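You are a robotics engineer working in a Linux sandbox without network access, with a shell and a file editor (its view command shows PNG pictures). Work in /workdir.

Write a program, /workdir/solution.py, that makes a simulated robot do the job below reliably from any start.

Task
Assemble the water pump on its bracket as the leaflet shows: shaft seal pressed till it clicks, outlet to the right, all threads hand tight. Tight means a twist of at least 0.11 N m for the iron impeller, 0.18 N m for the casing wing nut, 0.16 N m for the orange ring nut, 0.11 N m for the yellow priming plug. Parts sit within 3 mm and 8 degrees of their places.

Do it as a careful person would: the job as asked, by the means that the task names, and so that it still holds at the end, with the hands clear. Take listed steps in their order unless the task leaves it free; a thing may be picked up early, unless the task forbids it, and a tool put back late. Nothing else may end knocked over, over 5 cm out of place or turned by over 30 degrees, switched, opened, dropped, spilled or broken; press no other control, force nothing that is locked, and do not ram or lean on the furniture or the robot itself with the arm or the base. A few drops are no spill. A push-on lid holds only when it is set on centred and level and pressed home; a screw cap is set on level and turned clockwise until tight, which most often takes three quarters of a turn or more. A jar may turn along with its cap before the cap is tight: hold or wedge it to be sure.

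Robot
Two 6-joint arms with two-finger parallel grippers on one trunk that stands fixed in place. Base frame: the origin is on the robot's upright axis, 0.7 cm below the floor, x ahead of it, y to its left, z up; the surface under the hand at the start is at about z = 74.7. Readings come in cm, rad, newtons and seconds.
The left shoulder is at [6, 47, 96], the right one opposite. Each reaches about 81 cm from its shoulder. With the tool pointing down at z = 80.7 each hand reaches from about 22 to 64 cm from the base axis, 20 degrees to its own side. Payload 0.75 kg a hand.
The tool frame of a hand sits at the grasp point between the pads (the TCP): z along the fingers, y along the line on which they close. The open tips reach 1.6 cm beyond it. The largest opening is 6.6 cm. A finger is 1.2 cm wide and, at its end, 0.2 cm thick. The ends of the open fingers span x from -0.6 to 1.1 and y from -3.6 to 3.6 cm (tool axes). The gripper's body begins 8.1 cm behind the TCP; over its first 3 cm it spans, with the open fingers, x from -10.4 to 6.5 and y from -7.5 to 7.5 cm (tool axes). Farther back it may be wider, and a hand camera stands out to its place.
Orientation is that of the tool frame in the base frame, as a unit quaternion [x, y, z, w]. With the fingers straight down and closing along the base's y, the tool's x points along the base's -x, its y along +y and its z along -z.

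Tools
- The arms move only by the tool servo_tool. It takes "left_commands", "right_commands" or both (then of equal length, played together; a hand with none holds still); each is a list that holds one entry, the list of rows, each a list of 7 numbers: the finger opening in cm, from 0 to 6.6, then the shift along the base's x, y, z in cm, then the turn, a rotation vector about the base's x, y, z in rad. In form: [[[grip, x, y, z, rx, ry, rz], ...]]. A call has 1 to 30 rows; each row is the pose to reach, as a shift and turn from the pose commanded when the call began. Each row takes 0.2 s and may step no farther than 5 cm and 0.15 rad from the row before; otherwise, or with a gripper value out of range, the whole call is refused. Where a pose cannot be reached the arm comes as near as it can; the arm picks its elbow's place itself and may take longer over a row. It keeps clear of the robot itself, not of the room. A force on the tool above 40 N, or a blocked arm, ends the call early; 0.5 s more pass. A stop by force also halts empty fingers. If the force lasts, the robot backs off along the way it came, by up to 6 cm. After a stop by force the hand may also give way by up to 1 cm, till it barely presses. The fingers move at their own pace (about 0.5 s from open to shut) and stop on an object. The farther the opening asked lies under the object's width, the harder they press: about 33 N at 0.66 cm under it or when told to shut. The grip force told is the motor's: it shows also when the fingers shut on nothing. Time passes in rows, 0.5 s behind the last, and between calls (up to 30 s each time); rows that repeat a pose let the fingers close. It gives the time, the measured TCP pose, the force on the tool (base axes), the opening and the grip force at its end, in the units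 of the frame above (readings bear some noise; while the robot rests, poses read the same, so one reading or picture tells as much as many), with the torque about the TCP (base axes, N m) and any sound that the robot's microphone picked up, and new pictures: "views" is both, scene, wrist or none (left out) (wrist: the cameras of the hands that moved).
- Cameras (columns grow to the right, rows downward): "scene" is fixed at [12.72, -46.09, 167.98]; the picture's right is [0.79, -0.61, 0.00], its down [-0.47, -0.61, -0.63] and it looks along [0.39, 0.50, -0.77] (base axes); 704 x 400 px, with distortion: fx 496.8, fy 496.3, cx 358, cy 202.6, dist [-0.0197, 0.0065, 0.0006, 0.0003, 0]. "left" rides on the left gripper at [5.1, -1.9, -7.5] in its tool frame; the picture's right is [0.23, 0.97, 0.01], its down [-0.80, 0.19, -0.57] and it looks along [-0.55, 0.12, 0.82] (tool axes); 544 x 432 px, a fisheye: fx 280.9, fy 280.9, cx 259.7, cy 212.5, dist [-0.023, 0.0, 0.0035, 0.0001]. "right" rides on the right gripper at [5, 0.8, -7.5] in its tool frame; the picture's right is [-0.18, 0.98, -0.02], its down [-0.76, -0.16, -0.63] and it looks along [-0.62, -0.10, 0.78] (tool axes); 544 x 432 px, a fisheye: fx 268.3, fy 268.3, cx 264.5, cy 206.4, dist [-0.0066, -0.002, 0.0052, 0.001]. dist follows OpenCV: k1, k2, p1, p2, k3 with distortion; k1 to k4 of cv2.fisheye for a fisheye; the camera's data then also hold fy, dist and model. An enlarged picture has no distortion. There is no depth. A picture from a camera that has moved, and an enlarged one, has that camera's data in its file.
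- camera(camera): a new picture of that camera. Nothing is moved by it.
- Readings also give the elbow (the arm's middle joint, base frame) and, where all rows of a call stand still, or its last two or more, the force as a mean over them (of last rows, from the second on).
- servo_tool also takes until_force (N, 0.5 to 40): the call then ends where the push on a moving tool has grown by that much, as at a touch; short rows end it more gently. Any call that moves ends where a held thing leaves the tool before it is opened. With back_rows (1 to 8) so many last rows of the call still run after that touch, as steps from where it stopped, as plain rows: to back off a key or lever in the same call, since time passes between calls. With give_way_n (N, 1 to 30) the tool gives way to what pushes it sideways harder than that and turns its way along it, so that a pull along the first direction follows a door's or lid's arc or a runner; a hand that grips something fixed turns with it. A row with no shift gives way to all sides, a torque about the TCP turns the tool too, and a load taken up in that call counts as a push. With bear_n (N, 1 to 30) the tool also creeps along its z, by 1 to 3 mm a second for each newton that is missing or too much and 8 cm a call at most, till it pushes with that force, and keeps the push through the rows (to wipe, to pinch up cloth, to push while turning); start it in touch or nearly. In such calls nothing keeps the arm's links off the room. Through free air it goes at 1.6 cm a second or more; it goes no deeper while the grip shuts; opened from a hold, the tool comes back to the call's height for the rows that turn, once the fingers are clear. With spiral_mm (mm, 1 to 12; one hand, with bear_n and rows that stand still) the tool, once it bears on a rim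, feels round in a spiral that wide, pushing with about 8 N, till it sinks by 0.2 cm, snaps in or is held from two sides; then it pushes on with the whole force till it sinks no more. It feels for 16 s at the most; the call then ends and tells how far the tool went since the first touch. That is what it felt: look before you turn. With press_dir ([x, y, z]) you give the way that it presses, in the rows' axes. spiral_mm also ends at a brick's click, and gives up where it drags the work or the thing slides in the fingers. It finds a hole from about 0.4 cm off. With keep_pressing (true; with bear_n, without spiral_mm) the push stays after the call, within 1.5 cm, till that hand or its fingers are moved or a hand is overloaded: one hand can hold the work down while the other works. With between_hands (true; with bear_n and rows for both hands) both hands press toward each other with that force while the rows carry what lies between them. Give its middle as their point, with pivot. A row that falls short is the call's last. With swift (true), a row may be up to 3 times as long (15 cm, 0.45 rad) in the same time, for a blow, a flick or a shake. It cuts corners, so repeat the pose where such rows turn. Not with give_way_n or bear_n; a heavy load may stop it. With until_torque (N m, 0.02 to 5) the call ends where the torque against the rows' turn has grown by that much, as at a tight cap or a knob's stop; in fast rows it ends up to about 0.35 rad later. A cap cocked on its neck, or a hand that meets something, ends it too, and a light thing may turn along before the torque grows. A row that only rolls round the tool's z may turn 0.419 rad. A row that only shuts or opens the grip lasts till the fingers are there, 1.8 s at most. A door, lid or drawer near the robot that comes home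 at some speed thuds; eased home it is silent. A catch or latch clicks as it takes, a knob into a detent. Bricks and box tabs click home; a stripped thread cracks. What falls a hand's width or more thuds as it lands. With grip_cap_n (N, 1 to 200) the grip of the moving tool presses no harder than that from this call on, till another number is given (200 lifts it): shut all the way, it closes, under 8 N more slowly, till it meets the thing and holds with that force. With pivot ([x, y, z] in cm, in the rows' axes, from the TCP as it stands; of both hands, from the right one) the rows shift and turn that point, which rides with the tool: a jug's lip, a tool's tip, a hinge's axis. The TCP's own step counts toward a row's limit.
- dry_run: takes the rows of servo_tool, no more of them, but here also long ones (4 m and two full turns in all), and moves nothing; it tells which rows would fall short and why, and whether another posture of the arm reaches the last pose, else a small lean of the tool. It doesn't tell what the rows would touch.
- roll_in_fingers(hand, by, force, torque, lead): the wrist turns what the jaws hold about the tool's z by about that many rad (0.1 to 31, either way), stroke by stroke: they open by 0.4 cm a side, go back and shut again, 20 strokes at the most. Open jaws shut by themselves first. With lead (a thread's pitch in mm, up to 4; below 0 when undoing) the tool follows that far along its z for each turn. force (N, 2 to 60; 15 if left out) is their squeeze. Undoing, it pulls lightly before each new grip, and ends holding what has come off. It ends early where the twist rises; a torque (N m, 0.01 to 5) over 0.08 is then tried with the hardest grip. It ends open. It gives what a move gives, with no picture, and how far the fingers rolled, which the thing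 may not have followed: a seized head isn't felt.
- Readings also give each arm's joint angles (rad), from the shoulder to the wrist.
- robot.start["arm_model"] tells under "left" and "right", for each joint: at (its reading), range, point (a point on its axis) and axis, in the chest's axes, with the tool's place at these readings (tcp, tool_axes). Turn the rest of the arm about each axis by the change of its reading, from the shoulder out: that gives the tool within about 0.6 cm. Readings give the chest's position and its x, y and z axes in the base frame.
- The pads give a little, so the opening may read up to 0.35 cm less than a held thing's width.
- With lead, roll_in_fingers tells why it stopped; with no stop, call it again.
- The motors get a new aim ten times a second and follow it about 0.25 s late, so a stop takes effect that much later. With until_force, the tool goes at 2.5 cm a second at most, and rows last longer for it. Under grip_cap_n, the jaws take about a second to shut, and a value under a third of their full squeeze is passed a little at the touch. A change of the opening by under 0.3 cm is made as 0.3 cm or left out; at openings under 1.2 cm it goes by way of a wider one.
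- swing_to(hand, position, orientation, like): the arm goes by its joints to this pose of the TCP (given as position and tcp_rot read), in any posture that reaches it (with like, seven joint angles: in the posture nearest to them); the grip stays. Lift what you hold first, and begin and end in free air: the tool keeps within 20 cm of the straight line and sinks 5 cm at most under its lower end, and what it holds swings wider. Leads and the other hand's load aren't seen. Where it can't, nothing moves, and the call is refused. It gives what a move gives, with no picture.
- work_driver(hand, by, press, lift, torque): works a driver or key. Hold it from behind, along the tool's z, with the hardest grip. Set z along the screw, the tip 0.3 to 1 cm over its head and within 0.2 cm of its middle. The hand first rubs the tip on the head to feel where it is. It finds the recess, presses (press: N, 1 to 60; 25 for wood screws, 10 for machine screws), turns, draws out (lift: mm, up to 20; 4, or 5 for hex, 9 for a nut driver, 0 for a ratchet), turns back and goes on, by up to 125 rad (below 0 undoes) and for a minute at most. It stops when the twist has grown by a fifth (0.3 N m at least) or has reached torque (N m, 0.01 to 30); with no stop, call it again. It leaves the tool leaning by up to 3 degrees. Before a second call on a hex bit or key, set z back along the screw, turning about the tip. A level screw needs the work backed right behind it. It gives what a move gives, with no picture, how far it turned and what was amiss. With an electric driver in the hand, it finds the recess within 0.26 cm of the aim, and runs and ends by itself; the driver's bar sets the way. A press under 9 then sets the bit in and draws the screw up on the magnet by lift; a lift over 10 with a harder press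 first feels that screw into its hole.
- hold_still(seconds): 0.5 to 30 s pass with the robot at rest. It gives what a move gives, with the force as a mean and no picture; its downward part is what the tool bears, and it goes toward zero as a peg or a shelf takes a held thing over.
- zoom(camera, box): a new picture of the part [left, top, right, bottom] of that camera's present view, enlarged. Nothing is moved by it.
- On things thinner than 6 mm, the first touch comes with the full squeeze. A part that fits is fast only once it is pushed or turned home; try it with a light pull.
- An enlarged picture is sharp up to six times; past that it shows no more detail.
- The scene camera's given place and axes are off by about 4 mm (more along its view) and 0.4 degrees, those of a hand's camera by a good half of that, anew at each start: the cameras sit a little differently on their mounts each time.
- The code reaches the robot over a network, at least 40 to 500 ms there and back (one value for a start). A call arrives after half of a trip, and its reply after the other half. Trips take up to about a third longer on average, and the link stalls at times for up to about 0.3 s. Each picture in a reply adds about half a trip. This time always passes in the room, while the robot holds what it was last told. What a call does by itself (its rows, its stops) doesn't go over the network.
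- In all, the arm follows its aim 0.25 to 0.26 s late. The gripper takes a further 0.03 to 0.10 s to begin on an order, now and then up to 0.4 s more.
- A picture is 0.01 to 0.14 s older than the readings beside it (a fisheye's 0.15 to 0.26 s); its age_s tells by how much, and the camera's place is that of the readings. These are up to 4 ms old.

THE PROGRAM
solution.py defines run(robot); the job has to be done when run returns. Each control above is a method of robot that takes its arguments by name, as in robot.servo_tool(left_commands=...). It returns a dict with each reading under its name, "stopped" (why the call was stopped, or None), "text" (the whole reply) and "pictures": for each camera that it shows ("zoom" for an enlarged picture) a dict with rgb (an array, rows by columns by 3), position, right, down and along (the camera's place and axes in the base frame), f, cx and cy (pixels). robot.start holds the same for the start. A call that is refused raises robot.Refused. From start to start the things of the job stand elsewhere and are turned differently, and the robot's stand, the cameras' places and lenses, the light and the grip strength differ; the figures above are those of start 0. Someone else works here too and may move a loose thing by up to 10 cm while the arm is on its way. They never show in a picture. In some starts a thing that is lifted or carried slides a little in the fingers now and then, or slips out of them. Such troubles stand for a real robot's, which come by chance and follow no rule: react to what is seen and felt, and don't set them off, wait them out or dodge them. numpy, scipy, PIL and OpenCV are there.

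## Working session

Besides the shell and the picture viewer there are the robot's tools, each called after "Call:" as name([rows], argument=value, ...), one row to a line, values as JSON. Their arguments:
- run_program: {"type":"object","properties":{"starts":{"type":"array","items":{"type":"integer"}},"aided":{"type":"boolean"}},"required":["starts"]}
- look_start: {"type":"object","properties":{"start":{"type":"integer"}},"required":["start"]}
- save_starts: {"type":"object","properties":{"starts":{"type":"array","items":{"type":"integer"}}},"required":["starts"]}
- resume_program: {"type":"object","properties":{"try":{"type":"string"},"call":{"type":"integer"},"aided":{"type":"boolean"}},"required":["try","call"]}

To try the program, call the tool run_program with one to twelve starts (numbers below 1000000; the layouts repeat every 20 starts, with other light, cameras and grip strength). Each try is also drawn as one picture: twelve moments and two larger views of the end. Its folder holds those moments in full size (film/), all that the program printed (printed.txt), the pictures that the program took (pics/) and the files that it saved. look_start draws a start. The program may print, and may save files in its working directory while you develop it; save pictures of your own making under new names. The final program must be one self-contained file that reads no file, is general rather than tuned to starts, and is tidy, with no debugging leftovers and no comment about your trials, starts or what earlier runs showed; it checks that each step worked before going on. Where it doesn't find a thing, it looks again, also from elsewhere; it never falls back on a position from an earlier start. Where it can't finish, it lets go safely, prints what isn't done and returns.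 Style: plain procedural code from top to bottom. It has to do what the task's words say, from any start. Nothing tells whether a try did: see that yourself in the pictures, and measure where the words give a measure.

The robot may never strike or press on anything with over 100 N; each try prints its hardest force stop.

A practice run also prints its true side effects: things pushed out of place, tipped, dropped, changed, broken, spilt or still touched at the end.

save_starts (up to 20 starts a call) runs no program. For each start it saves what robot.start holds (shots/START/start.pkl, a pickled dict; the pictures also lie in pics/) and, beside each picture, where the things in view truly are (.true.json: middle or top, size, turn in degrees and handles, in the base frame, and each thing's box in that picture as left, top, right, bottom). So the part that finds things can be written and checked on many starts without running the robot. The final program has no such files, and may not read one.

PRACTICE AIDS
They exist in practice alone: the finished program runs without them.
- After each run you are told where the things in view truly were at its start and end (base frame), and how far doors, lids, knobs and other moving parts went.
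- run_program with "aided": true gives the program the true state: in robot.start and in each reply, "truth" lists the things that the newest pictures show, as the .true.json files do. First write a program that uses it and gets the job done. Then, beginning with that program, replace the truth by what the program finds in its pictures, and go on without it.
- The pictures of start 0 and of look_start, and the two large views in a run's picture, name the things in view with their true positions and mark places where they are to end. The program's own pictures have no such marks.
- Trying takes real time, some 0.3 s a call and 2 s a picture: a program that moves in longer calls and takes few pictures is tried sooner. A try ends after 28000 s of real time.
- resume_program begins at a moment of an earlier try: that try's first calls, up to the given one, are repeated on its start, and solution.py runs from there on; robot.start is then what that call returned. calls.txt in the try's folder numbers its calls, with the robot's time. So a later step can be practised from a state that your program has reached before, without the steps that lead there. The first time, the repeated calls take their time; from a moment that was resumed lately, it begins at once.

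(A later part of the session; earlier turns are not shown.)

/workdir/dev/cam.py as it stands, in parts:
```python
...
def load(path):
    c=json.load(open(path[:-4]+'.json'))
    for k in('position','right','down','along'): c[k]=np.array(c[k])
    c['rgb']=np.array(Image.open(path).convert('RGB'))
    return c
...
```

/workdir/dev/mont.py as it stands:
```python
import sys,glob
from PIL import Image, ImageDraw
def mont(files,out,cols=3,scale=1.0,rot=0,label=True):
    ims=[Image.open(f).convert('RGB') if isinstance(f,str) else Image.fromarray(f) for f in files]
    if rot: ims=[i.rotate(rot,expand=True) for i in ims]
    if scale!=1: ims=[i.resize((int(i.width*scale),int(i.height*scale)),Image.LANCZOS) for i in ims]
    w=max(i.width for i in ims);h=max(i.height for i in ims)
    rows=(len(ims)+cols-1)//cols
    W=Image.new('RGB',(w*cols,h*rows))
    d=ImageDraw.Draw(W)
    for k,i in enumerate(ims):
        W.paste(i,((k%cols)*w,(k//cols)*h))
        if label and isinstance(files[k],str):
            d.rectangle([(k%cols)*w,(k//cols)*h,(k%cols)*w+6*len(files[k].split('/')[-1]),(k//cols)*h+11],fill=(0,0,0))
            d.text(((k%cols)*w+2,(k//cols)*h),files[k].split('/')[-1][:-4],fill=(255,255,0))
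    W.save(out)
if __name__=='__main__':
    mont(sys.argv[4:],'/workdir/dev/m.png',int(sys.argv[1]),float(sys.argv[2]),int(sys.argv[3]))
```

```bash
cd /workdir; cat dev/src/00*.py 2>/dev/null; cat dev/src/14_solids.py dev/src/15_shapes.py dev/src/20_motion.py
```

```text
# ---------------------------------------------------------------- solids

def lathe(outline, at=(0, 0, 0), turn=(0, 0, 0)):
    """A solid of revolution; the outline runs anticlockwise as radius, height, radius, height ..."""
    return dict(outline=np.reshape(outline, (-1, 2)).astype(float), half=0, pose=frame(turn, at))


def prism(outline, half, at=(0, 0, 0), turn=(0, 0, 0)):
    """An outline in x and z, drawn out by half to either side along y."""
    return dict(lathe(outline, at, turn), half=half)


def loft(*sections):
    """The convex solid through rectangles given as z, least x, greatest x, least y, greatest y."""
    corners = np.array([[(x0, y0, z), (x1, y0, z), (x1, y1, z), (x0, y1, z)] for z, x0, x1, y0, y1 in sections], float)
    return dict(corners=corners, pose=np.eye(4))


def around(angles, *pieces):
    return [dict(piece, pose=spin(2, angle) @ piece["pose"]) for angle in angles for piece in pieces]


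def piece_distance(piece, points):
    local = carry_points(inv(piece["pose"]), points).astype(np.float32)
    if "corners" in piece:
        planes = ConvexHull(piece["corners"].reshape(-1, 3)).equations.astype(np.float32)
        return reduce(np.maximum, (local @ plane[:3] + plane[3] for plane in planes))
    x, z = local[:, 0] if piece["half"] else np.hypot(local[:, 0], local[:, 1]), local[:, 2]
    nearest, inside = np.full(len(x), 1e4, np.float32), np.zeros(len(x), bool)
    for (x0, z0), (x1, z1) in zip(piece["outline"].tolist(), np.roll(piece["outline"], -1, 0).tolist()):
        dx, dz, u, v = x1 - x0, z1 - z0, x - x0, z - z0
        inside ^= ((z0 > z) != (z1 > z)) & ((v * dx - u * dz) * dz > 0)
        if piece["half"] or x0 or x1:
            share = np.clip((u * dx + v * dz) / (dx * dx + dz * dz), 0, 1)
            nearest = np.minimum(nearest, (u - share * dx) ** 2 + (v - share * dz) ** 2)
    distance = np.where(inside, -np.sqrt(nearest), np.sqrt(nearest))
    return np.maximum(distance, abs(local[:, 1]) - piece["half"]) if piece["half"] else distance


def piece_edges(piece, eye):
    """Middles and spans of short bits of the piece's creases, and of its contour as seen from the eye."""
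    curves = np.zeros((2, 0, 3))
    if "corners" in piece:
        corners = piece["corners"]
        ends = np.vstack([corners[:1], corners[:-1]]), np.vstack([np.roll(corners[:1], 1, 1), corners[1:]])
    else:
        corner, following = piece["outline"], np.roll(piece["outline"], -1, 0)
        normal = unit((following - corner)[:, ::-1] * [1, -1])
        sharp = corner[np.sum(normal * np.roll(normal, 1, 0), 1) < 0.9]
        if piece["half"]:
            ends = [np.vstack([np.insert(points, 1, side * piece["half"], 1) for points, side in run])
                    for run in ([(corner, 1), (corner, -1), (sharp, 1)], [(following, 1), (following, -1), (sharp, -1)])]
        else:
            def revolved(points, angles):
                return np.stack(np.broadcast_arrays(points[:, :1] * np.cos(angles), points[:, :1] * np.sin(angles),
                                                    points[:, 1:]), -1).reshape(-1, 3)

            x, y, z = carry_points(inv(piece["pose"]), eye)
            convex = normal[:, 0] > 0.1
            cosine = np.sum(normal * (corner - [0, z]), 1)[convex] / (normal[convex, 0] * np.hypot(x, y) + 1e-9)
            angles = np.arctan2(y, x) + np.arccos(np.clip(cosine, -1, 1))[:, None] * [1, -1]
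            last = np.where(abs(cosine[:, None]) < 1, following[convex], corner[convex])
            ends = revolved(corner[convex], angles), revolved(last, angles)
            angles = np.arange(120) * np.pi / 60
            curves = revolved(sharp, angles), revolved(sharp * [np.pi / 60, 0], angles + np.pi / 2)
    start, span = ends[0].reshape(-1, 1, 3), (ends[1] - ends[0]).reshape(-1, 1, 3) / 24
    points = np.vstack([curves[0], (start + span * np.arange(0.5, 24)[:, None]).reshape(-1, 3)])
    return carry_points(piece["pose"], points), np.vstack([curves[1], np.repeat(span[:, 0], 24, 0)]) @ piece["pose"][:3, :3].T


@cache
def solid(kind):
    """The kind's signed distance on a grid, its bounds, and points on its skin."""
    points = np.vstack([piece_edges(piece, 30 * UP)[0] for piece in SHAPES[kind]])
    low, high = points.min(0), points.max(0)
    cell = (np.prod(high - low + 0.5) / 1.5e5) ** (1 / 3)
    axes = [np.arange(a - 3 * cell, b + 4 * cell, cell) for a, b in zip(low, high)]
    nodes = np.column_stack(combinations(*axes))
    grid = reduce(np.minimum, (piece_distance(piece, nodes) for piece in SHAPES[kind]))
    skin = nodes[abs(grid) < cell / 2]
    skin = skin[np.argsort(-norm(skin - (low + high) / 2, axis=1))]
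    skin = skin[np.unique(np.round(skin / max(0.25, 3 * cell)), axis=0, return_index=True)[1]]
    return dict(grid=grid.reshape([len(axis) for axis in axes]), origin=nodes[0], cell=cell, low=low, high=high, skin=skin)


def size_of(kind):
    return 1.0 if kind in ("finger", "gripper") else ROOM["size"]


def distance_to(kind, pose, points):
    """Signed distance of the points from a solid at the pose(s)."""
    shape, size = solid(kind), size_of(kind)
    index = (carry_points(inv(pose), points) / size - shape["origin"]) / shape["cell"]
    inner = np.clip(index, 0, np.array(shape["grid"].shape) - 1)
    near = ndimage.map_coordinates(shape["grid"], np.moveaxis(inner, -1, 0), order=1)
    return size * np.copysign(np.hypot(near, norm(index - inner, axis=-1) * shape["cell"]), near)


def skin_of(kind, pose):
    return carry_points(pose, solid(kind)["skin"] * size_of(kind))


def gripper_solids(tool, gap):
    tip, finger = tool @ frame(shift=TIP), frame(shift=[0, gap / 2, 0])
    return [("finger", tip @ finger), ("finger", tip @ np.diag([1.0, -1, 1, 1]) @ finger), ("gripper", tool)]


def in_sight(points, eye, solids):
    """Which of the points no solid hides from the eye."""
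    seen = np.ones(len(points), bool)
    rays, far = unit(eye - points), norm(eye - points, axis=1) - 2.5
    for kind, pose in solids:
        shape = solid(kind)
        offset = carry_points(pose, (shape["low"] + shape["high"]) / 2) - points
        ahead = np.sum(offset * rays, 1)
        chord = np.sqrt(np.maximum(norm(shape["high"] - shape["low"]) ** 2 / 3.6 - np.sum(offset ** 2, 1) + ahead ** 2, 0))
        along, end = np.maximum(ahead - chord, shape["cell"]), np.minimum(ahead + chord, far)
        for _ in range(30):
            live = np.flatnonzero(seen & (along < end))
            if not len(live):
                break
            distance = distance_to(kind, pose, points[live] + along[live, None] * rays[live])
            seen[live] = distance > -0.2 * shape["cell"]
            along[live] += np.maximum(distance, 0.7 * shape["cell"] + 0.03 * along[live])
    return seen


# ---------------------------------------------------------------- the gripper and the kit

STUD_ANGLES = np.radians([90, -30, -150])
STUD_CIRCLE = 5.8
PORT = np.array([0, -6.35, 4.28])
QUARTER = np.pi / 2
TIP = np.array([0.35, 0.05, 1.5])    # middle of the fingers' ends in the tool frame


def ring(inner, outer, height, bevel):
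    return lathe([inner + bevel, 0, outer - bevel, 0, outer, bevel, outer, height - bevel,
                  outer - bevel, height, inner + bevel, height, inner, height - bevel, inner, bevel])


SHAPES = {
    "finger": [loft((0, -0.505, 0.505, -0.01, 0.15), (-4.6, -2.105, 1.405, 0.45, 2.2)),
               loft((-4.6, -2.1, 1.4, 0.45, 2.2), (-6.5, -3, 2.5, 0.8, 2.6), (-9, -2.5, 1.7, 1.0, 2.7))],
    "gripper": [loft((-7.3, -2.3, 1.9, -7.6, 7.6), (-10.2, -4.1, 1.9, -7.6, 7.6)),
                loft((-10, -4, 2.2, -2.8, 2.8), (-21, -3.5, 3, -3.2, 3.2)),
                loft((-9.4, -11, -9.5, -2.8, 2.8), (-12, -11.8, -3, -2.8, 2.8), (-14, -8.5, -3, -2.8, 2.8)),
                loft((-7, 4.8, 6.4, -3, 3), (-9.4, 1.5, 6.4, -3, 3))],
    "bracket": [lathe([0, -2.75, 4, -2.75, 4, -0.77, 5.5, -0.77, 5.5, 0, 4.5, 0, 4.5, 0.3, 4.4, 0.4, 4.3, 0.4, 4.2, 0.3,
                       4.2, 0, 0.59, 0, 0.59, 2.35, 0.46, 2.5, 0, 2.5]),
                *around(STUD_ANGLES, lathe([0, -0.77, 0.88, -0.77, 0.88, -0.01, 0.29, -0.01, 0.29, 5.8, 0.175, 6, 0, 6],
                                           (STUD_CIRCLE, 0, 0))),
                prism([-7.25, -3.3, 7.25, -3.3, 7.25, -2.75, -7.25, -2.75], 7.25)],
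    "seal": [lathe([0.62, 0, 1.25, 0, 1.25, 0.32, 1.12, 0.32, 1.12, 0.87, 1.22, 0.87, 1.22, 1.16, 0.62, 1.16])],
    "shim": [ring(0.615, 1.115, 0.2, 0.042)],
    "impeller": [lathe([0.62, 0, 3.35, 0, 3.35, 0.3, 0.96, 0.3, 0.96, 2.43, 0.81, 2.58, 0, 2.58, 0, 1.4, 0.62, 1.4])],
    "gasket": [ring(4.6, 5.2, 0.3, 0.06)],
    "diffuser": [lathe([3.7, 0, 4.14, 0, 4.14, 3, 3.94, 3.2, 1.52, 3.2, 1.52, 4.87, 1.42, 4.97, 1.19, 4.97, 1.19, 2.9,
                        3.7, 2.9])],
    "neck ring": [ring(1.53, 2.16, 0.55, 0.09)],
    "casing": [lathe([4.55, 0, 5.2, 0, 5.2, 0.43, 4.92, 0.7, 4.92, 3.64, 4.53, 4.13, 2, 4.13, 2, 6.6, 1.92, 6.73,
                      1.58, 6.73, 1.58, 3.75, 4.55, 3.6]),
               *around(STUD_ANGLES, lathe([0.33, 0, 0.765, 0, 0.765, 4.3, 0.48, 4.3, 0.33, 4.15], (STUD_CIRCLE, 0, 0))),
               lathe([0.8, 4.6, 1.24, 4.6, 1.24, 9.04, 0.8, 9.04], (0, 0, 1.79), (QUARTER, 0, 0)),
               lathe([0.685, -1.6, 1.107, -2, 1.107, 0, 0.685, 0], PORT)],
    "wing nut": [lathe([0.315, 0, 0.67, 0, 0.562, 0.865, 0.315, 0.865]),
                 *around([0, np.pi], prism([0.45, 0.16, 0.67, 0.16, 1.42, 0.78, 1.435, 1.28, 1.325, 1.5, 0.71, 1.5,
                                            0.45, 0.865], 0.124))],
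    "washer": [ring(0.68, 1.1, 0.25, 0.045)],
    "plug": [lathe([0, 0, 0.535, 0, 0.655, 0.12, 0.655, 1.08, 1.125, 1.08, 1.125, 1.48, 0, 1.48]),
             prism([-1.09, 1.48, 1.09, 1.48, 1.09, 2.85, -1.09, 2.85], 0.25)],
    "valve": [lathe([0, 0, 1.35, 0, 1.5, 0.15, 1.5, 0.72, 1.98, 0.72, 1.98, 1.02, 0.79, 1.02, 0.79, 2.12, 0.645, 2.27,
                     0, 2.27])],
    "hose tail": [lathe([0.85, 0, 1.97, 0, 1.97, 0.355, 1.2, 0.355, 1.2, 4.2, 1.055, 4.38, 0.85, 4.38])],
    "ring nut": [lathe([2.05, 0, 2.58, 0, 2.58, 1.92, 2.39, 2.1, 1.27, 2.1, 1.27, 1.72, 2.05, 1.72])],
}


# ---------------------------------------------------------------- motion

def play(hand, aims, grip=None, **options):
    """Command a run of poses (as the motors read them), one a row."""
    arm = ARM[hand]
    if grip is not None:
        arm["grip"] = float(np.clip(grip, 0, FULL_OPEN))
    aims = np.reshape(aims, (-1, 4, 4))
    for first in range(0, len(aims), 30):
        part = aims[first:first + 30]
        rows = [[arm["grip"], *twist[3:], *twist[:3]] for twist in twist_between(arm["aim"], part).tolist()]
        reply = command("servo_tool", **{hand + "_commands": [rows]}, **options)
        arm["aim"] = read_pose(hand) if reply["stopped"] else part[-1]
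        if reply["stopped"]:
            break
    return reply


def paced(poses, pace):
    """Thin a dense run of poses out to rows of at most that many cm, easing in and out."""
    steps = twist_between(poses[:-1], poses[1:])
    cost = np.maximum(norm(steps[:, :3], axis=1) / 0.13, norm(steps[:, 3:], axis=1) / pace)
    along = np.r_[0, np.cumsum(cost)]
    ease = min(0.4, along[-1] / 3)
    marks = np.linspace(ease, along[-1] - ease, int(np.ceil(along[-1] - 2 * ease)) + 1)
    return poses[np.r_[np.searchsorted(along, marks) if along[-1] > 0.5 else [], len(poses) - 1].astype(int)]


def joint_path(hand, start, end, count=400):
    return forward(hand, np.linspace(inverse(hand, start), inverse(hand, end), count))


def swing(hand, goal, grip=None, pace=4.0):
    """Go to a true pose by the joints."""
    return play(hand, paced(joint_path(hand, ARM[hand]["aim"], as_read(hand, goal)), pace), grip)


def park(hand):
    point = ARM[hand]["shoulder"] + [24, 0, 6]
    swing(hand, leaning(point, 0.0, 0.1))
```

```bash
cd /workdir; cat dev/src/25_fit.py dev/src/35_find.py
```

```text
# ---------------------------------------------------------------- fitting solids to pictures

def edges_of(solids, eye):
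    points, spans = [], []
    for kind, pose in solids:
        size = size_of(kind)
        for piece in SHAPES[kind][:1 if kind == "finger" else None]:
            middle, span = piece_edges(piece, carry_points(inv(pose), eye) / size)
            points.append(carry_points(pose, size * middle))
            spans.append(size * span @ pose[:3, :3].T)
    return np.vstack(points), np.vstack(spans)


def in_picture(view, points):
    pixels = project(view, points)
    inside = np.all((pixels > 4) & (pixels < np.subtract(view["rgb"].shape[1::-1], 5)), axis=-1)
    return inside & (unit(points - view["pose"][:3, 3]) @ view["pose"][:3, 2] > 0.55)


def visible_edges(solids, view, screens=(), count=600):
    """Evenly spread points on the edges that the view shows, their pixels and their normals there."""
    eye = view["pose"][:3, 3]
    points, spans = edges_of(solids, eye)
    pixels = project(view, points)
    spans = project(view, points + spans / 2) - project(view, points - spans / 2)
    length = np.cumsum(norm(spans, axis=1) * in_picture(view, points))
    chosen = np.flatnonzero(np.diff(length // max(2.0, length[-1] / count), prepend=0))
    hands = [piece for tool, gap in view["grippers"].values() for piece in gripper_solids(tool, gap)]
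    chosen = chosen[in_sight(points[chosen], eye, [*solids, *screens, *hands])]
    return points[chosen], pixels[chosen], unit(spans[chosen, ::-1] * [1, -1]), chosen


def softened(view):
    """The picture on a scale on which dark and light things have about equal contrast."""
    if "soft" not in view:
        blur = 0.6 if view.get("model") == "fisheye" else 0.9
        view["soft"] = cv2.GaussianBlur(np.log(view["rgb"].astype(np.float32) + 40), (0, 0), blur)
    return view["soft"]


def edge_peaks(view, pixels, normals, reach):
    """Strength (0 to 1) and exact offset of the edges met along each normal, pixel by pixel."""
    steps = np.arange(-reach - 2, reach + 3)
    line = pixels[:, None] + steps[:, None] * normals[:, None]
    rows = [cv2.remap(softened(view), (line + side * normals[:, None, ::-1] * [1, -1]).astype(np.float32), None,
                      cv2.INTER_LINEAR, borderMode=cv2.BORDER_REPLICATE) for side in (-1.5, 0, 1.5)]
    mean = sum(rows) / 3
    across = norm(mean[:, 2:] - mean[:, :-2], axis=2) / 2
    along = norm(rows[2] - rows[0], axis=2)[:, 2:-2] / 3
    before, here, after = across[:, :-2], across[:, 1:-1], across[:, 2:]
    clean = np.maximum(here - 1.5 * along - 0.004, 0) * ((here > before) & (here >= after))
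    return clean / (clean + 0.02), steps[2:-2] + np.clip((after - before) / (4 * here - 2 * before - 2 * after + 1e-9), -0.5, 0.5)


def pixel_slopes(view, points):
    return (project(view, points + 0.01 * np.eye(3)[:, None]) - project(view, points)) / 0.01


def edge_slopes(view, points, normals, centre):
    """Pixels along the normals for a turn about the centre, a shift, and a growth."""
    by_shift = np.sum(pixel_slopes(view, points) * normals, 2).T
    return np.c_[np.cross(points - centre, by_shift), by_shift, np.sum((points - centre) * by_shift, 1)]


def pulled_to_edges(strength, offset, expected, blur):
    """For each model point the offset of the edges near where it is expected, and how sure that is."""
    vote = strength * np.exp(-0.5 * ((offset - expected[..., None]) / blur) ** 2)
    total = vote.sum(-1)
    return (vote * offset).sum(-1) / (total + 1e-9), total / (total + 0.25)


def middle_of(kind, pose):
    return carry_points(pose, size_of(kind) * UP * (solid(kind)["low"] + solid(kind)["high"]) / 2)


def fit(solids, views, spread, screens=(), blurs=(4, 2, 1.2), growth=1e-6, wobble=0.0015):
    """Move the solids as one until their edges lie on those of the pictures.

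    spread is how far they may turn about and shift along x, y and z; wobble is each picture's own error.
    Returns the move, the share of the edges that were found, and by how much the solids seem larger.
    """
    centre = middle_of(*solids[0])
    spread = np.r_[spread, growth, np.repeat([wobble * view["f"] * (len(views) > 1) for view in views], 2)] + 1e-6
    state = np.zeros(len(spread))
    move, support = np.eye(4), 0.0
    for blur in blurs:
        found = []
        for number, view in enumerate(views):
            points, pixels, normals, _ = visible_edges([(kind, move @ pose) for kind, pose in solids], view, screens)
            if len(points) > 10:
                slopes = np.zeros((len(points), len(state)))
                slopes[:, :7] = edge_slopes(view, points, normals, centre + state[3:6])
                slopes[:, 7 + 2 * number:9 + 2 * number] = normals
                pixels += normals * (slopes[:, 6:] @ state[6:])[:, None]
                found.append((slopes, *edge_peaks(view, pixels, normals, int(3 * blur + 3))))
        if not found:
            return move, 0.0, 0.0
        slopes, strength, offset = map(np.vstack, zip(*found))
        change = np.zeros(len(state))
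        for _ in range(10):
            target, sure = pulled_to_edges(strength, offset, slopes @ change, blur)
            weighted = slopes.T * sure / (4 * blur ** 2)
            change = np.linalg.solve(weighted @ slopes + np.diag(spread ** -2), weighted @ target - state / spread ** 2)
        state += change
        move, support = frame(state[:3], centre + state[3:6]) @ frame(shift=-centre), sure.mean()
    return move, support, state[6]


def edge_energy(view, shrink):
    """For each of eight directions, how much more of an edge each pixel is than its surroundings."""
    maps = view.setdefault("energy", {})
    if shrink not in maps:
        small = cv2.resize(softened(view), None, fx=1 / shrink, fy=1 / shrink, interpolation=cv2.INTER_AREA)
        dx, dy = cv2.Scharr(small, -1, 1, 0) / 32, cv2.Scharr(small, -1, 0, 1) / 32
        slopes = [norm(dx * np.cos(angle) + dy * np.sin(angle), axis=2) for angle in np.arange(8, dtype=np.float32) * np.pi / 8]
        clean = np.maximum(slopes - np.roll(slopes, 4, 0) - 0.006, 0)
        maps[shrink] = np.array([np.pad(cv2.GaussianBlur(edge, (0, 0), 0.7) - cv2.GaussianBlur(edge, (0, 0), 5), 1)
                                 for edge in clean / (clean + 0.06)], np.float16)
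    return maps[shrink]


def best_shift(solids, views, reach, screens=()):
    """The shift within reach (along x, y and z) at which the solids' edges meet the most edges, and its score."""
    centre = middle_of(*solids[0])
    step = max(0.08, (np.prod(np.add(reach, 0.05)) / 1000) ** (1 / 3))
    shifts = np.column_stack(combinations(*[np.linspace(-far, far, 2 * round(far / step) + 1) * (far > step / 2) for far in reach]))
    shifts = shifts.astype(np.float32)
    scores, count = np.zeros(len(shifts)), 20
    for view in views:
        points, pixels, normals, _ = visible_edges(solids, view, screens, 300)
        shrink = 2 ** int(np.clip(np.log2(1.4 * step * view["f"] / norm(centre - view["pose"][:3, 3])), 0, 3))
        energy = edge_energy(view, shrink)
        slopes = np.array([*pixel_slopes(view, points), pixels + 0.5 + shrink], np.float32) / shrink
        columns, rows = (np.clip(np.insert(shifts, 3, 1, 1) @ slopes[..., axis], 0, energy.shape[2 - axis] - 1).astype(np.int16)
                         for axis in (0, 1))
        direction = np.round(np.arctan2(normals[:, 1], normals[:, 0]) * 8 / np.pi).astype(int) % 8
        scores += energy[direction, rows, columns].sum(1, np.float32)
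        count += len(pixels)
    scores *= 1 - 0.05 * np.sum((shifts / np.add(reach, 0.05)) ** 2, 1)
    return shifts[scores.argmax()], scores.max() / count


def locate(kind, guesses, views, reach, turn=0.05, screens=(), tries=2):
    """The best pose of a solid near any of the guessed ones, and the share of its edges that the views show there."""
    rough = [(*best_shift([(kind, guess)], views, reach, screens), guess) for guess in np.reshape(guesses, (-1, 4, 4))]
    results = []
    for shift, _, guess in sorted(rough, key=lambda entry: -entry[1])[:tries]:
        move, support, _ = fit([(kind, shifted(guess, shift))], views, np.r_[np.ones(3) * turn, np.minimum(reach, 0.5)], screens)
        results.append((move @ shifted(guess, shift), support))
    return max(results, key=lambda entry: entry[1])


# ---------------------------------------------------------------- finding things on the bench

CELL = 0.15
MAP_X, MAP_Y = np.arange(18, 88, CELL), np.arange(-63, 60, CELL)


def seen_from_above(view):
    """The picture's edges laid onto the bench: two channels for their direction, their strength, and a weight."""
    if "above" not in view:
        eye = view["pose"][:3, 3]
        ground = np.stack(np.broadcast_arrays(MAP_X[:, None], MAP_Y, ROOM["bench"]), -1)
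        pixels = project(view, ground).astype(np.float32)
        flat = cv2.remap(softened(dict(view)), pixels, None, cv2.INTER_LINEAR, borderMode=cv2.BORDER_REPLICATE)
        dx, dy = cv2.Scharr(flat, -1, 0, 1) / 32, cv2.Scharr(flat, -1, 1, 0) / 32
        turn = np.dstack([np.sum(dx * dx - dy * dy, 2), 2 * np.sum(dx * dy, 2)])
        power = norm(turn, axis=2, keepdims=True)
        weight = cv2.remap(view["clear"], pixels, None, cv2.INTER_NEAREST) * np.clip(2.5 * unit(eye - ground)[..., 2] - 1.05, 0, 1)
        channels = np.dstack([(np.dstack([turn, power]) / (power + 0.05 ** 2) + [1, 1, 0]) * [127, 127, 254], 254 + 0 * power])
        view["above"] = np.round(channels * weight[..., None]).astype(np.uint8)
    return view["above"]


def edge_layer(views, height):
    """The edges on which the views agree at that height over the bench, and how many views see each cell."""
    total = np.zeros((len(MAP_X), len(MAP_Y), 4), np.uint16)
    for view in views:
        x, y, z = view["pose"][:3, 3] - [MAP_X[0], MAP_Y[0], ROOM["bench"]]
        share = height / z
        if share < 0.7:
            warp = np.array([[1 - share, 0, share * y / CELL], [0, 1 - share, share * x / CELL]])
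            total += cv2.warpAffine(seen_from_above(view), warp, (len(MAP_Y), len(MAP_X)))
    total = total.astype(np.float32) / 254
    return (2 * total[..., :2] - total[..., 3:]) / (total[..., 3:] + 0.3), total[..., 3]


def roundness(layer, radius, width=0.1):
    """For each cell, how well the layer's edges run round it at that radius."""
    reach = int((radius + 2.5 * width) / CELL) + 1
    x, y = np.mgrid[-reach:reach + 1, -reach:reach + 1] * CELL
    band = np.exp(-0.5 * ((np.hypot(x, y) - radius) / width) ** 2)
    angle = 2 * np.arctan2(y, x)
    return sum(cv2.filter2D(layer[..., channel], -1, band * wave(angle) / band.sum())
               for channel, wave in enumerate((np.cos, np.sin)))


def peaks_of(scores, count, apart):
    cells = np.argwhere((scores == ndimage.maximum_filter(scores, int(2 * apart / CELL) + 1)) & (scores > 0.01))
    return cells[np.argsort(-scores[tuple(cells.T)])[:count]]
```

```bash
cd /workdir; cat dev/src/30_calib.py; cat dev/devtail.py dev/offline.py
```

```text
# ---------------------------------------------------------------- self-calibration

# x, y to the hand's own side, z, lean, direction of the lean from straight out, roll
SURVEY = [(33, 18, 96, 0.00, 0.0, -0.6), (34, 2, 95, 0.10, 0.0, 0.7), (42, 4, 99, 0.25, -1.2, 1.3),
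          (50, 3, 95, 0.35, 0.6, -0.4), (47, 16, 100, 0.25, 1.3, -1.2), (58, 16, 94, 0.30, -0.3, 0.3),
          (44, 28, 94, 0.00, 0.0, 1.5), (58, 28, 99, 0.20, 0.0, -1.3), (62, 38, 94, 0.25, -0.9, -0.4),
          (50, 44, 98, 0.30, 1.2, 0.0), (34, 42, 96, 0.15, 0.0, -1.6), (32, 30, 98, 0.35, 0.0, 0.2)]


def survey(hand):
    """Pictures of the hand's half of the bench from many sides."""
    side = 1 if hand == "left" else -1
    views = []
    for x, y, z, lean, direction, roll in SURVEY:
        point = np.array([x, side * y, z], float)
        swing(hand, leaning(point, heading(hand, point) - side * direction, lean, -side * (roll + direction)), FULL_OPEN)
        command("hold_still", seconds=0.5)
        views.append(snapshot(hand))
    park(hand)
    return views


def find_fingers(hand, views):
    """What stays dark in all of one hand's pictures is its fingers: mask them, and set the camera's mount by them."""
    steady = np.mean([view["rgb"] for view in views], axis=0).astype(np.uint8)
    bright = cv2.GaussianBlur(steady.max(axis=2), (0, 0), 2)
    clear = cv2.erode((bright > 0.55 * np.percentile(bright, 80)).astype(np.uint8), np.ones((11, 11)))
    for view in views:
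        view["clear"] = clear
    view = dict(ARM[hand]["lens"], rgb=steady, pose=ARM[hand]["mount"], grippers={})
    fingers = gripper_solids(np.eye(4), views[0]["grippers"][hand][1])[:2]
    shift, _ = best_shift(fingers, [view], [0.6, 0.6, 0.6])
    move, ROOM['fs'], _ = fit([(kind, shifted(pose, shift)) for kind, pose in fingers], [view], np.repeat([0.004, 0.3], 3),
                     blurs=(5, 3, 1.5, 1, 0.7))
    ARM[hand]["seen mount"] = inv(move @ frame(shift=shift)) @ ARM[hand]["mount"]


def bench_plane(points):
    """Height at the base's axis and slopes of the nearly level plane that holds the most widely spread points."""
    points = points[(abs(points[:, 0] - 50) < 30) & (abs(points[:, 1]) < 55)]
    crowd = (norm(points[:, None] - points, axis=2) < 4).sum(1)
    planes = np.column_stack(combinations(np.arange(-12, 3, 0.1) + np.median(points[:, 2]), *[np.linspace(-0.015, 0.015, 7)] * 2))
    basis = np.c_[np.ones(len(points)), points[:, :2]].astype(np.float32)
    return planes[((abs(planes.astype(np.float32) @ basis.T - points[:, 2].astype(np.float32)) < 0.2) @ crowd ** -0.8).argmax()]


def features_of(view):
    spots, looks = cv2.SIFT_create(1500, contrastThreshold=0.008).detectAndCompute(
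        cv2.cvtColor(view["rgb"], cv2.COLOR_RGB2GRAY), view["clear"])
    return lens_rays(view, np.array([spot.pt for spot in spots]) - 0.25), np.sqrt(looks / looks.sum(axis=1, keepdims=True))


def feature_tracks(views, features, guided):
    """Spots seen in three or more pictures: for each sighting its picture, its spot and its ray."""
    rays, looks = zip(*features)
    sights = [(ray @ view["pose"][:3, :3].T).astype(np.float32) for ray, view in zip(rays, views)]
    first = np.cumsum([0] + [len(ray) for ray in rays])
    links = []
    for i in range(len(views)):
        for j in range(i):
            slack = 0.2 if not guided else 0.006 if views[i]["camera"] == views[j]["camera"] else 0.025
            planes = unit(np.cross(sights[i], views[j]["pose"][:3, 3] - views[i]["pose"][:3, 3])).astype(np.float32)
            distance = np.where(abs(planes @ sights[j].T) < slack, 1 - looks[i] @ looks[j].T, np.float32(0.14))
            there, best = distance.argmin(axis=1), distance.min(axis=1)
            distance[np.arange(len(there)), there] = 1
            here = np.flatnonzero(best < 0.55 * distance.min(axis=1))
            there = there[here]
            if not guided and len(set(there)) >= 20:
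                flat = [ray[:, :2] / ray[:, 2:] for ray in (rays[i][here], rays[j][there])]
                agree = cv2.findEssentialMat(*flat, np.eye(3), cv2.RANSAC, 0.99, 0.005, 200)[1].ravel() > 0
                here, there = here[agree], there[agree]
            if len(set(there)) >= (6 if guided else 20):
                links.append(np.c_[first[i] + here, first[j] + there])
    links = np.vstack(links)
    graph = sparse.coo_matrix((np.ones(len(links)), links.T), (first[-1], first[-1]))
    spot = connected_components(graph, directed=False)[1]
    picture = np.repeat(np.arange(len(views)), np.diff(first))
    sightings = np.bincount(spot)
    distinct = np.bincount(np.unique(spot * len(views) + picture) // len(views))
    keep = ((sightings >= 3) & (distinct == sightings))[spot]
    return picture[keep], np.unique(spot[keep], return_inverse=True)[1], np.vstack(rays)[keep]


def adjust_bundle(views, picture, spot, rays):
    """Bundle adjustment for the arms' errors and the height of the level bench. Returns the spots in space."""
    count = len(views)
    spread = np.r_[np.tile(np.repeat([0.008, 0.05, 0.003, 0.06, 0.004, 0.2], 3), 2), np.tile(np.repeat([0.001, 0.03], 3), count)]

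    def arm_model(hand, own):
        shoulder = frame(shift=ARM[hand]["shoulder"])
        return dict(offsets=own[:6], mount=nudged(ARM[hand]["seen mount"], own[6:12]), base=nudged(shoulder, own[12:]) @ inv(shoulder))

    def camera_poses(state):
        poses = []
        for hand, own in zip(HANDS, state[:36].reshape(2, 18)):
            arm = arm_model(hand, own)
            read = np.array([view["read"] for view in views if view["camera"] == hand])
            poses.append(arm["base"] @ with_offsets(hand, read, arm["offsets"]) @ arm["mount"])
        return nudged(np.concatenate(poses), state[36:].reshape(-1, 6))

    def triangulate(poses):
        sight = np.einsum("nij,nj->ni", poses[picture, :3, :3], rays)
        across = np.eye(3) - sight[:, :, None] * sight[:, None]
        matrix, target = np.zeros((spot.max() + 1, 3, 3)), np.zeros((spot.max() + 1, 3, 1))
        np.add.at(matrix, spot, across + 1e-3 * np.eye(3))
        np.add.at(target, spot, across @ poses[picture, :3, 3:] + 1e-3 * (poses[picture, :3, 3] + 35 * sight)[..., None])
        return np.linalg.solve(matrix, target)[..., 0]

    state = np.zeros(len(spread))
    for step in range(30):
        poses = camera_poses(state)
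        if step in (0, 5, 10, 16):
            points = triangulate(poses)
        offset = points[spot] - poses[picture, :3, 3]
        reach, toward = np.maximum(norm(offset, axis=1), 5), unit(offset)
        sight = np.einsum("nij,nj->ni", poses[picture, :3, :3], rays)
        miss = norm(toward - sight, axis=1)
        noise = max(0.0015, 0.05 * 0.8 ** step)
        weight = 1 / np.hypot(noise, miss)
        by_point = (np.eye(3) - toward[:, :, None] * toward[:, None]) / reach[:, None, None]
        blocks = np.concatenate([np.cross(np.eye(3), sight[:, None]), -by_point, by_point], 2) * weight[:, None, None]
        columns = np.c_[6 * picture[:, None] + np.arange(6), 6 * count + 3 * spot[:, None] + np.arange(3)]
        slope = sparse.csr_matrix((blocks.ravel(), (np.repeat(np.arange(3 * len(miss)), 9),
                                                    np.repeat(columns, 3, axis=0).ravel())))
        pull = slope.T @ ((toward - sight) * weight[:, None]).ravel()
        normal = (slope.T @ slope).tocsc()
        cut = 6 * count
        level = np.zeros(points.shape)
        if step == 22:
            plane = bench_plane(points)
            ROOM["bench"] = plane @ [1, 50, 0]
        if step >= 22:
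            above = points[:, 2] - (plane[0] + points[:, :2] @ plane[1:] if step == 22 else ROOM["bench"])
            level[:, 2] = (abs(above) < 0.4) * (abs(points[:, 1]) < 55) / (0.08 ** 2 + 2 * above ** 2)
            pull[cut:] += (level * (points - ROOM["bench"])).ravel()
        own = (normal[cut:, cut:] + sparse.diags(2e-3 + level.ravel())).tobsr((3, 3))
        own = sparse.bsr_matrix((inv(own.data), own.indices, own.indptr))
        mixed = normal[:cut, cut:]
        chain = np.hstack([np.column_stack([twist_between(poses, camera_poses(state + probe)).ravel() / 1e-4
                                            for probe in 1e-4 * np.eye(len(state))[:36]]), np.eye(cut)])
        reduced = chain.T @ (normal[:cut, :cut] - mixed @ own @ mixed.T).toarray() @ chain
        change = -np.linalg.solve(reduced + np.diag(spread ** -2),
                                  chain.T @ (pull[:cut] - mixed @ (own @ pull[cut:])) + state / spread ** 2)
        state += change
        points -= np.clip((own @ (pull[cut:] + mixed.T @ (chain @ change))).reshape(-1, 3), -5, 5)
    for hand, own in zip(HANDS, state[:36].reshape(2, 18)):
        ARM[hand].update(arm_model(hand, own))
    for view, pose in zip(views, camera_poses(state)):
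        view.update(pose=pose, grippers={view["camera"]: (pose @ inv(ARM[view["camera"]]["mount"]), FULL_OPEN)})
    ROOM["dbg"] = state, miss, picture
    return points[np.bincount(spot, miss < 0.003) >= 3]


def calibrate(views):
    for hand in HANDS:
        find_fingers(hand, [view for view in views if view["camera"] == hand])
    features = [features_of(view) for view in views]
    for guided in (False, True):
        ROOM["spots"] = adjust_bundle(views, *feature_tracks(views, features, guided))


# ---------------------------------------------------------------- dev only
import pickle, time, traceback, sys, os, zlib
np.set_printoptions(precision=2, suppress=True, linewidth=170)
DEV = dict(n=0, t0=time.time(), log=None, truth={}, pics=0)
_command = command
def command(name, **arguments):
    reply = _command(name, **arguments)
    DEV['n'] += 1
    DEV['pics'] += len(reply.get('pictures') or {})
    if reply.get('truth'): DEV['truth'] = reply['truth']
    if DEV['log']:
        slim = {k: v for k, v in reply.items() if k != 'pictures'}
        slim['pictures'] = {c: {a: b for a, b in p.items() if a != 'rgb'} for c, p in (reply.get('pictures') or {}).items()}
        pickle.dump((DEV['n'], name, arguments, slim), DEV['log']); DEV['log'].flush()
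    return reply
def say(*a):
    line = ' '.join(f'{x:.2f}' if isinstance(x, float) else str(x) for x in a)
    if DEV.get('out'):
        DEV['out'].write(f"[{DEV['n']} {LINK['readings']['t']:.0f}s] {line}\n"); DEV['out'].flush()
    else: print(line)
def pack(v):
    return dict({k: x for k, x in v.items() if k not in ('rgb', 'soft', 'energy')}, jpg=cv2.imencode('.png', v['rgb'])[1])
def run(robot):
    DEV['log'] = open('log.pkl', 'wb'); DEV['out'] = open('out.txt', 'w'); DEV['truth'] = robot.start.get('truth')
    pickle.dump(robot.start, DEV['log'])
    try:
        experiment(robot)
    except BaseException:
        say(traceback.format_exc()); print(traceback.format_exc()[-400:])
    print(f"real {time.time()-DEV['t0']:.0f} cpu {time.process_time():.0f} pics {DEV['pics']}")

def draw(v, solids, screens=(), col=(255, 0, 255), im=None, count=1200):
    im = v['rgb'].copy() if im is None else im
    for p in visible_edges(solids, v, screens, count)[1]: cv2.circle(im, tuple((p * 16).round().astype(int)), 10, col, -1, cv2.LINE_AA, 4)
    return im
KINDS={'brass shim':'shim','cream diffuser':'diffuser','red neck ring':'neck ring','check valve':'valve','grey hose tail':'hose tail','green plug washer':'washer','shaft seal':'seal','iron impeller':'impeller','orange ring nut':'ring nut','large casing gasket':'gasket','blue pump casing':'casing','casing wing nut':'wing nut','yellow priming plug':'plug'}

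import glob, json
sys.path.insert(0, '/workdir/dev')
from mont import mont
def unpack(v): return dict(v, rgb=cv2.imdecode(v['jpg'], 1))
def readlog(run):
    f = open(run + '/log.pkl', 'rb'); out = []
    while True:
        try: out.append(pickle.load(f))
        except Exception: return out
class Fake:
    def __init__(s, start): s.start = start
def truth_of(k):
    d = {}
    for c in ('scene', 'left', 'right'):
        for t in json.load(open(f'/workdir/shots/{k%20}/pics/000_{c}.true.json'))['things']: d[(t['name'], tuple(t['centre']))] = t
    return list(d.values())
def load_survey(k, n='010'):
    run=f'/workdir/runs/{n}_start{k}'; L=readlog(run); begin(Fake(L[0])); V=[unpack(v) for v in pickle.load(open(run+'/views.pkl','rb'))][:24]
    A,X,P,z=pickle.load(open(run+'/cal.pkl','rb')); ARM.update(A); ROOM.update(bench=z,size=1.0,spots=X); BODY.clear()
    for v,(p,g,c) in zip(V,P): v.update(pose=p,grippers=g,clear=c)
    return V
STARTS=[0,101,102,103,106,108,111,113,115,116,118,119]
```

```bash
cd /workdir; cat dev/t_det.py dev/e1.py dev/e2.py dev/e3.py dev/t_servo2.py dev/mont.py; python3 - <<'E'
import json
d=json.load(open('shots/0/pics/000_scene.true.json'))
print({k:v for k,v in d.items() if k!='things'})
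for t in d['things']: print(t)
E
```

```text
from lib import *
RINGS={'bracket':[(5.5,3.3),(4.2,3.5)],'seal':[(1.22,1.16),(.62,1.16)],'shim':[(1.115,.15),(.615,.15)],'impeller':[(3.35,.3),(.88,2.5)],'gasket':[(4.6,.2),(5.2,.2)],'diffuser':[(4.1,3.1),(1.19,4.97)],'neck ring':[(1.55,.45),(2.14,.45)],
'casing':[(4.9,3.7),(1.58,6.73)],'wing nut':[(.315,.87),(.6,.8)],'washer':[(.68,.2),(1.1,.2)],'valve':[(1.98,1),(.75,2.2)],'hose tail':[(1.97,.3),(.85,4.38),(1.15,4.3)],'ring nut':[(2.55,2),(1.27,2.1)],'plug':[(1.2,1.1)]}
for k in STARTS:
    V=load_survey(k); t=time.time(); L=cache(lambda n:edge_layer(V,n*.25)[0].astype(np.float16)); line=[]
    for kind,rings in RINGS.items():
        feet=(0,) if kind=='bracket' else (1.7,) if kind=='gasket' else (0,.5,1,1.75) if kind in('shim','washer') else (0,.5,1)
        S=np.max([np.prod([np.maximum(roundness(L(round((f+z)/.25)).astype(np.float32),r,.3 if kind=='plug' else .07+.015*r),0) for r,z in rings],0)**(1/len(rings)) for f in feet],0)
        c=peaks_of(S,40,1.2); xy=np.c_[MAP_X[c[:,0]],MAP_Y[c[:,1]]]; sc=S[tuple(c.T)]
        if kind=='bracket': line.append(f'br{xy[0]} {sc[0]:.2f}/{sc[1]:.2f}'); continue
        r=[(lambda d:int(d.argmin()) if d.min()<1.8 else -1)(norm(xy-t_['centre'][:2],axis=1)-(2 if kind=='casing' else 0)) for t_ in truth_of(k) if KINDS.get(t_['name'])==kind]
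        if sorted(r)!=list(range(len(r))): line.append(f'{kind}{r}')
    print(k,f'{time.time()-t:.0f}s',*line)
def experiment(robot):
    begin(robot)
    park('right')
    views = survey('left') + survey('right')
    sc = [as_view('scene', command('camera', camera='scene')['pictures']['scene'])]
    pickle.dump([pack(v) for v in views + sc], open('views.pkl', 'wb'))
def eye(hand, point, dist, direction, lean, roll=0.0):
    pose = leaning(np.zeros(3), heading(hand, point) + direction, lean, roll)
    local = ARM[hand]['mount'][:3, 3] + dist * unit(np.array([-0.25, -0.05 * ARM[hand]['mount'][1, 3], 1]))
    pose[:3, 3] = point - pose[:3, :3] @ local
    return pose
def experiment(robot):
    begin(robot)
    park('right')
    views = survey('left') + survey('right')
    mark_clear_pixels(views[:12]); mark_clear_pixels(views[12:]); calibrate(views)
    out = []
    def shot(tag, hand, pts, margin):
        command('hold_still', seconds=0.5)
        v = close_up(hand, pts, margin) if pts is not None else snapshot(hand)
        out.append(pack(dict(v, tag=tag)))
    def go(hand, pose):
        r = norm(wrist_offset(hand, pose)); q = inverse(hand, pose)
        if r > 59.5 or pose[2, 3] < 79.5 or abs(q[3]) > 3 or abs(q[5]) > 3:
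            say('skip', hand, r, pose[:3, 3], q); return False
        swing(hand, shifted(tool_pose(hand), UP * max(0, 94 - tool_pose(hand)[2, 3]))) if tool_pose(hand)[2, 3] < 92 else None
        swing(hand, shifted(pose, UP * max(0, 92 - pose[2, 3]) - 2 * unit(pose[:3, 2] * [1, 1, 0])))
        swing(hand, pose); return True
    B = np.array([49.5, 2.5, 80.5])
    for hand in HANDS:
        for dist, d, lean in [(22, 0, 0.15), (20, 0, 0.5), (20, 0.7, 0.6), (20, -0.7, 0.6), (22, 0, 0.95)]:
            if go(hand, eye(hand, B, dist, d, lean)):
                shot('bracket', hand, None, 0); shot('bracket', hand, B, 8.5); shot('shaft', hand, B, 3)
        go(hand, eye(hand, B + [-8, 0, 0], 28, 0, 0.1))
        for gap in (6.6, 4.0, 2.0, 0.0):
            play(hand, [ARM[hand]['aim']] * 4, gap)
            shot('finger', hand, None, 0)
            for s in (-1, 1):
                shot('tip', hand, carry_points(tool_pose(hand), [[0.2, s * gap / 2, 0.6]]), 1.6)
        play(hand, [ARM[hand]['aim']] * 4, 6.6)
        items = [('casing', [57.8, 23.0, 78], 22, 8.5), ('diffuser', [32.5, 10.5, 77.1], 20, 5), ('red', [24.3, 22.1, 75], 18, 2.6), ('impeller', [42.5, 22.3, 76], 18, 4)] if hand == 'left' else [
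            ('plug', [73.9, -21.5, 75.8], 18, 2), ('nut', [37.4, -15.2, 75.4], 17, 2), ('valve', [66.8, -36, 75.8], 20, 2.5), ('gasket', [59.7, -16.6, 76.6], 20, 6)]
        for tag, p, dist, m in items:
            p = np.array(p)
            for d, lean in {'casing': [(0, 0), (0, .6), (.9, .6)], 'diffuser': [(-.6, .6)], 'red': [(-.9, .5)], 'impeller': [(0, .6)], 'plug': [(0, .35), (-.6, .6)], 'nut': [(0, -.2), (0, .6), (.9, .6)], 'valve': [(0, .2)], 'gasket': [(0, .05), (.5, .6)]}[tag]:
                if go(hand, eye(hand, p, dist, d, lean)): shot(tag, hand, p, m)
        swing(hand, shifted(tool_pose(hand), UP * 10)); park(hand)
    P = np.array([35, 8, 95.])
    swing('right', leaning(P - [3, 6, -3], heading('right', P), 1.0))
    mid = P - 7 * leaning(P, heading('right', P), 1.35)[:3, 2]
    swing('left', eye('left', mid, 30, 0, 0.45))
    for roll in np.arange(-2.75, 2.8, 0.5):
        swing('right', leaning(P, heading('right', P), 1.35, roll), 2.0)
        shot('gripper', 'left', mid, 13)
    pickle.dump((ARM, out), open('views.pkl', 'wb'))
def experiment(robot):
    begin(robot)
    rng = np.random.default_rng(int(abs(robot.start['left_position'][0]) * 100))
    out = []
    park('left')
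    for hand, P, lean in (('right', [50, -5, 90], 0.45), ('left', [40, 20, 88], 0.2)):
        P = np.array(P, float)
        swing(hand, leaning(P, heading(hand, P), lean))
        q0 = inverse(hand, ARM[hand]['aim']); qa = q0.copy(); sg = np.ones(6)
        for i in range(110):
            sg = np.where(rng.random(6) < 0.15, -sg, sg); sg = np.where(abs(qa - q0) > 0.035, -np.sign(qa - q0), sg)
            step = sg * rng.random(6) * np.array([5, 12, 8, 8, 8, 8]) * 1e-3 * (rng.random(6) < 0.8)
            n = (1, 2, 4)[i * 3 // 110]
            play(hand, forward(hand, qa + step * np.arange(1, n + 1)[:, None] / n)); qa = qa + step
            out.append((hand, n, qa, inverse(hand, read_pose(hand)), LINK['readings'][hand + '_contact_force'], LINK['readings'][hand + '_moment']))
            if i % 10 == 0:
                command('hold_still', seconds=1.0); out.append((hand, 0, qa, inverse(hand, read_pose(hand)), LINK['readings'][hand + '_contact_force'], LINK['readings'][hand + '_moment']))
        park(hand)
    pickle.dump(out, open('servo.pkl', 'wb'))
from lib import *
def jac(h,q): return twist_between(forward(h,q),forward(h,q+1e-5*np.eye(6))).T/1e-5
for k in (0,1,2):
    L=readlog(f'../runs/012_start{k}'); begin(Fake(L[0]))
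    D=pickle.load(open(f'../runs/012_start{k}/servo.pkl','rb'))
    for h in HANDS:
        d=[x for x in D if x[0]==h]; qa=np.array([x[2] for x in d]); q=np.array([x[3] for x in d]); n=np.array([x[1] for x in d])
        tau=np.array([-jac(h,x[3]).T@np.r_[x[5],np.array(x[4])/100] for x in d]); e=(qa-q)*1e3; dq=np.diff(q,axis=0,prepend=q[:1])*1e3
        print(k,h,'q',q[0])
        for j in range(6):
            c=np.polyfit(e[:,j],tau[:,j],1); up=dq[:,j]>3; dn=dq[:,j]<-3
            print('  ',j,'K %.0f'%(c[0]*1e3),'res %.2f'%np.std(tau[:,j]-np.polyval(c,e[:,j])),'stillnoise %.2f'%np.std(np.diff(tau[:,j])[n[1:]==0]),'e up %.1f+-%.1f dn %.1f+-%.1f'%(e[up,j].mean(),e[up,j].std(),e[dn,j].mean(),e[dn,j].std()),'tau up %.2f+-%.2f dn %.2f+-%.2f'%(tau[up,j].mean(),tau[up,j].std(),tau[dn,j].mean(),tau[dn,j].std()))
print(L[20][3]['text'])
import sys,glob
from PIL import Image, ImageDraw
def mont(files,out,cols=3,scale=1.0,rot=0,label=True):
    ims=[Image.open(f).convert('RGB') if isinstance(f,str) else Image.fromarray(f) for f in files]
    if rot: ims=[i.rotate(rot,expand=True) for i in ims]
    if scale!=1: ims=[i.resize((int(i.width*scale),int(i.height*scale)),Image.LANCZOS) for i in ims]
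    w=max(i.width for i in ims);h=max(i.height for i in ims)
    rows=(len(ims)+cols-1)//cols
    W=Image.new('RGB',(w*cols,h*rows))
    d=ImageDraw.Draw(W)
    for k,i in enumerate(ims):
        W.paste(i,((k%cols)*w,(k//cols)*h))
        if label and isinstance(files[k],str):
            d.rectangle([(k%cols)*w,(k//cols)*h,(k%cols)*w+6*len(files[k].split('/')[-1]),(k//cols)*h+11],fill=(0,0,0))
            d.text(((k%cols)*w+2,(k//cols)*h),files[k].split('/')[-1][:-4],fill=(255,255,0))
    W.save(out)
if __name__=='__main__':
    mont(sys.argv[4:],'/workdir/dev/m.png',int(sys.argv[1]),float(sys.argv[2]),int(sys.argv[3]))
{'time_s': 0.0}
{'name': 'brass shim', 'centre': [49.9, -13.3, 76.5], 'size': [2.2, 2.2, 0.2], 'yaw': -85.0, 'tilt': 0, 'foot_top_z': [76.4, 76.6], 'box': [400, 297, 410, 307]}
{'name': 'cream diffuser', 'centre': [32.5, 10.5, 77.1], 'size': [8.1, 8.1, 4.9], 'yaw': -14.0, 'tilt': 0, 'foot_top_z': [74.7, 79.6], 'box': [251, 248, 289, 287]}
{'name': 'red neck ring', 'centre': [24.3, 22.1, 75.0], 'corners': [[22.4, 21.4, 74.7], [25.2, 20.3, 74.7], [26.3, 22.6, 74.7], [23.6, 24.1, 74.7]], 'top_z': 75.2, 'box': [202, 245, 223, 262]}
{'name': 'large casing gasket', 'centre': [59.7, -16.6, 76.6], 'size': [10.2, 10.2, 0.3], 'yaw': -84.0, 'tilt': 1, 'foot_top_z': [76.2, 77.0], 'box': [426, 265, 475, 309]}
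{'name': 'blue pump casing', 'centre': [57.8, 22.4, 78.0], 'size': [15.3, 11.3, 6.6], 'yaw': -81.0, 'tilt': 0, 'foot_top_z': [74.7, 81.3], 'box': [310, 158, 356, 198]}
{'name': 'check valve', 'centre': [66.8, -36.0, 75.8], 'size': [3.9, 3.9, 2.2], 'yaw': 68.0, 'tilt': 0, 'foot_top_z': [74.7, 76.9], 'box': [534, 330, 555, 350]}
{'name': 'grey hose tail', 'centre': [55.2, 40.3, 76.9], 'size': [3.9, 3.9, 4.3], 'yaw': -66.0, 'tilt': 0, 'foot_top_z': [74.7, 79.0], 'box': [280, 134, 294, 154]}
{'name': 'green plug washer', 'centre': [46.4, -20.4, 75.8], 'size': [2.2, 2.2, 0.2], 'yaw': -61.0, 'tilt': 0, 'foot_top_z': [75.6, 75.9], 'box': [409, 333, 420, 344]}
{'name': 'shaft seal', 'centre': [61.8, -25.5, 76.2], 'size': [2.5, 2.5, 1.1], 'yaw': 6.0, 'tilt': 0, 'foot_top_z': [75.6, 76.8], 'box': [482, 307, 495, 320]}
{'name': 'iron impeller', 'centre': [42.5, 22.3, 76.0], 'size': [6.6, 6.6, 2.6], 'yaw': -14.0, 'tilt': 0, 'foot_top_z': [74.7, 77.2], 'box': [268, 201, 290, 224]}
{'name': 'casing wing nut', 'centre': [36.0, -6.1, 75.4], 'size': [2.8, 1.3, 1.5], 'yaw': 39.0, 'tilt': 0, 'foot_top_z': [74.7, 76.2], 'box': [328, 308, 332, 321]}
{'name': 'casing wing nut', 'centre': [38.0, -1.1, 75.4], 'size': [2.8, 1.3, 1.5], 'yaw': 82.0, 'tilt': 0, 'foot_top_z': [74.7, 76.2]}
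{'name': 'casing wing nut', 'centre': [37.4, -15.2, 75.4], 'size': [2.8, 1.3, 1.5], 'yaw': 139.0, 'tilt': 0, 'foot_top_z': [74.7, 76.2], 'box': [354, 343, 369, 351]}
{'name': 'orange ring nut', 'centre': [39.5, 36.5, 75.7], 'size': [5.1, 5.1, 2.1], 'yaw': 112.0, 'tilt': 0, 'foot_top_z': [74.7, 76.8], 'box': [230, 174, 252, 193]}
{'name': 'yellow priming plug', 'centre': [73.9, -21.5, 75.8], 'size': [2.2, 2.2, 2.8], 'yaw': -130.0, 'tilt': 90, 'foot_top_z': [74.7, 76.9], 'box': [508, 262, 519, 277]}
{'name': 'yellow tee spanner', 'centre': [54.2, -37.1, 79.9], 'size': [5.2, 1.7, 8.5], 'yaw': 8.0, 'tilt': 0, 'foot_top_z': [75.7, 84.2], 'box': [503, 354, 528, 383]}
```

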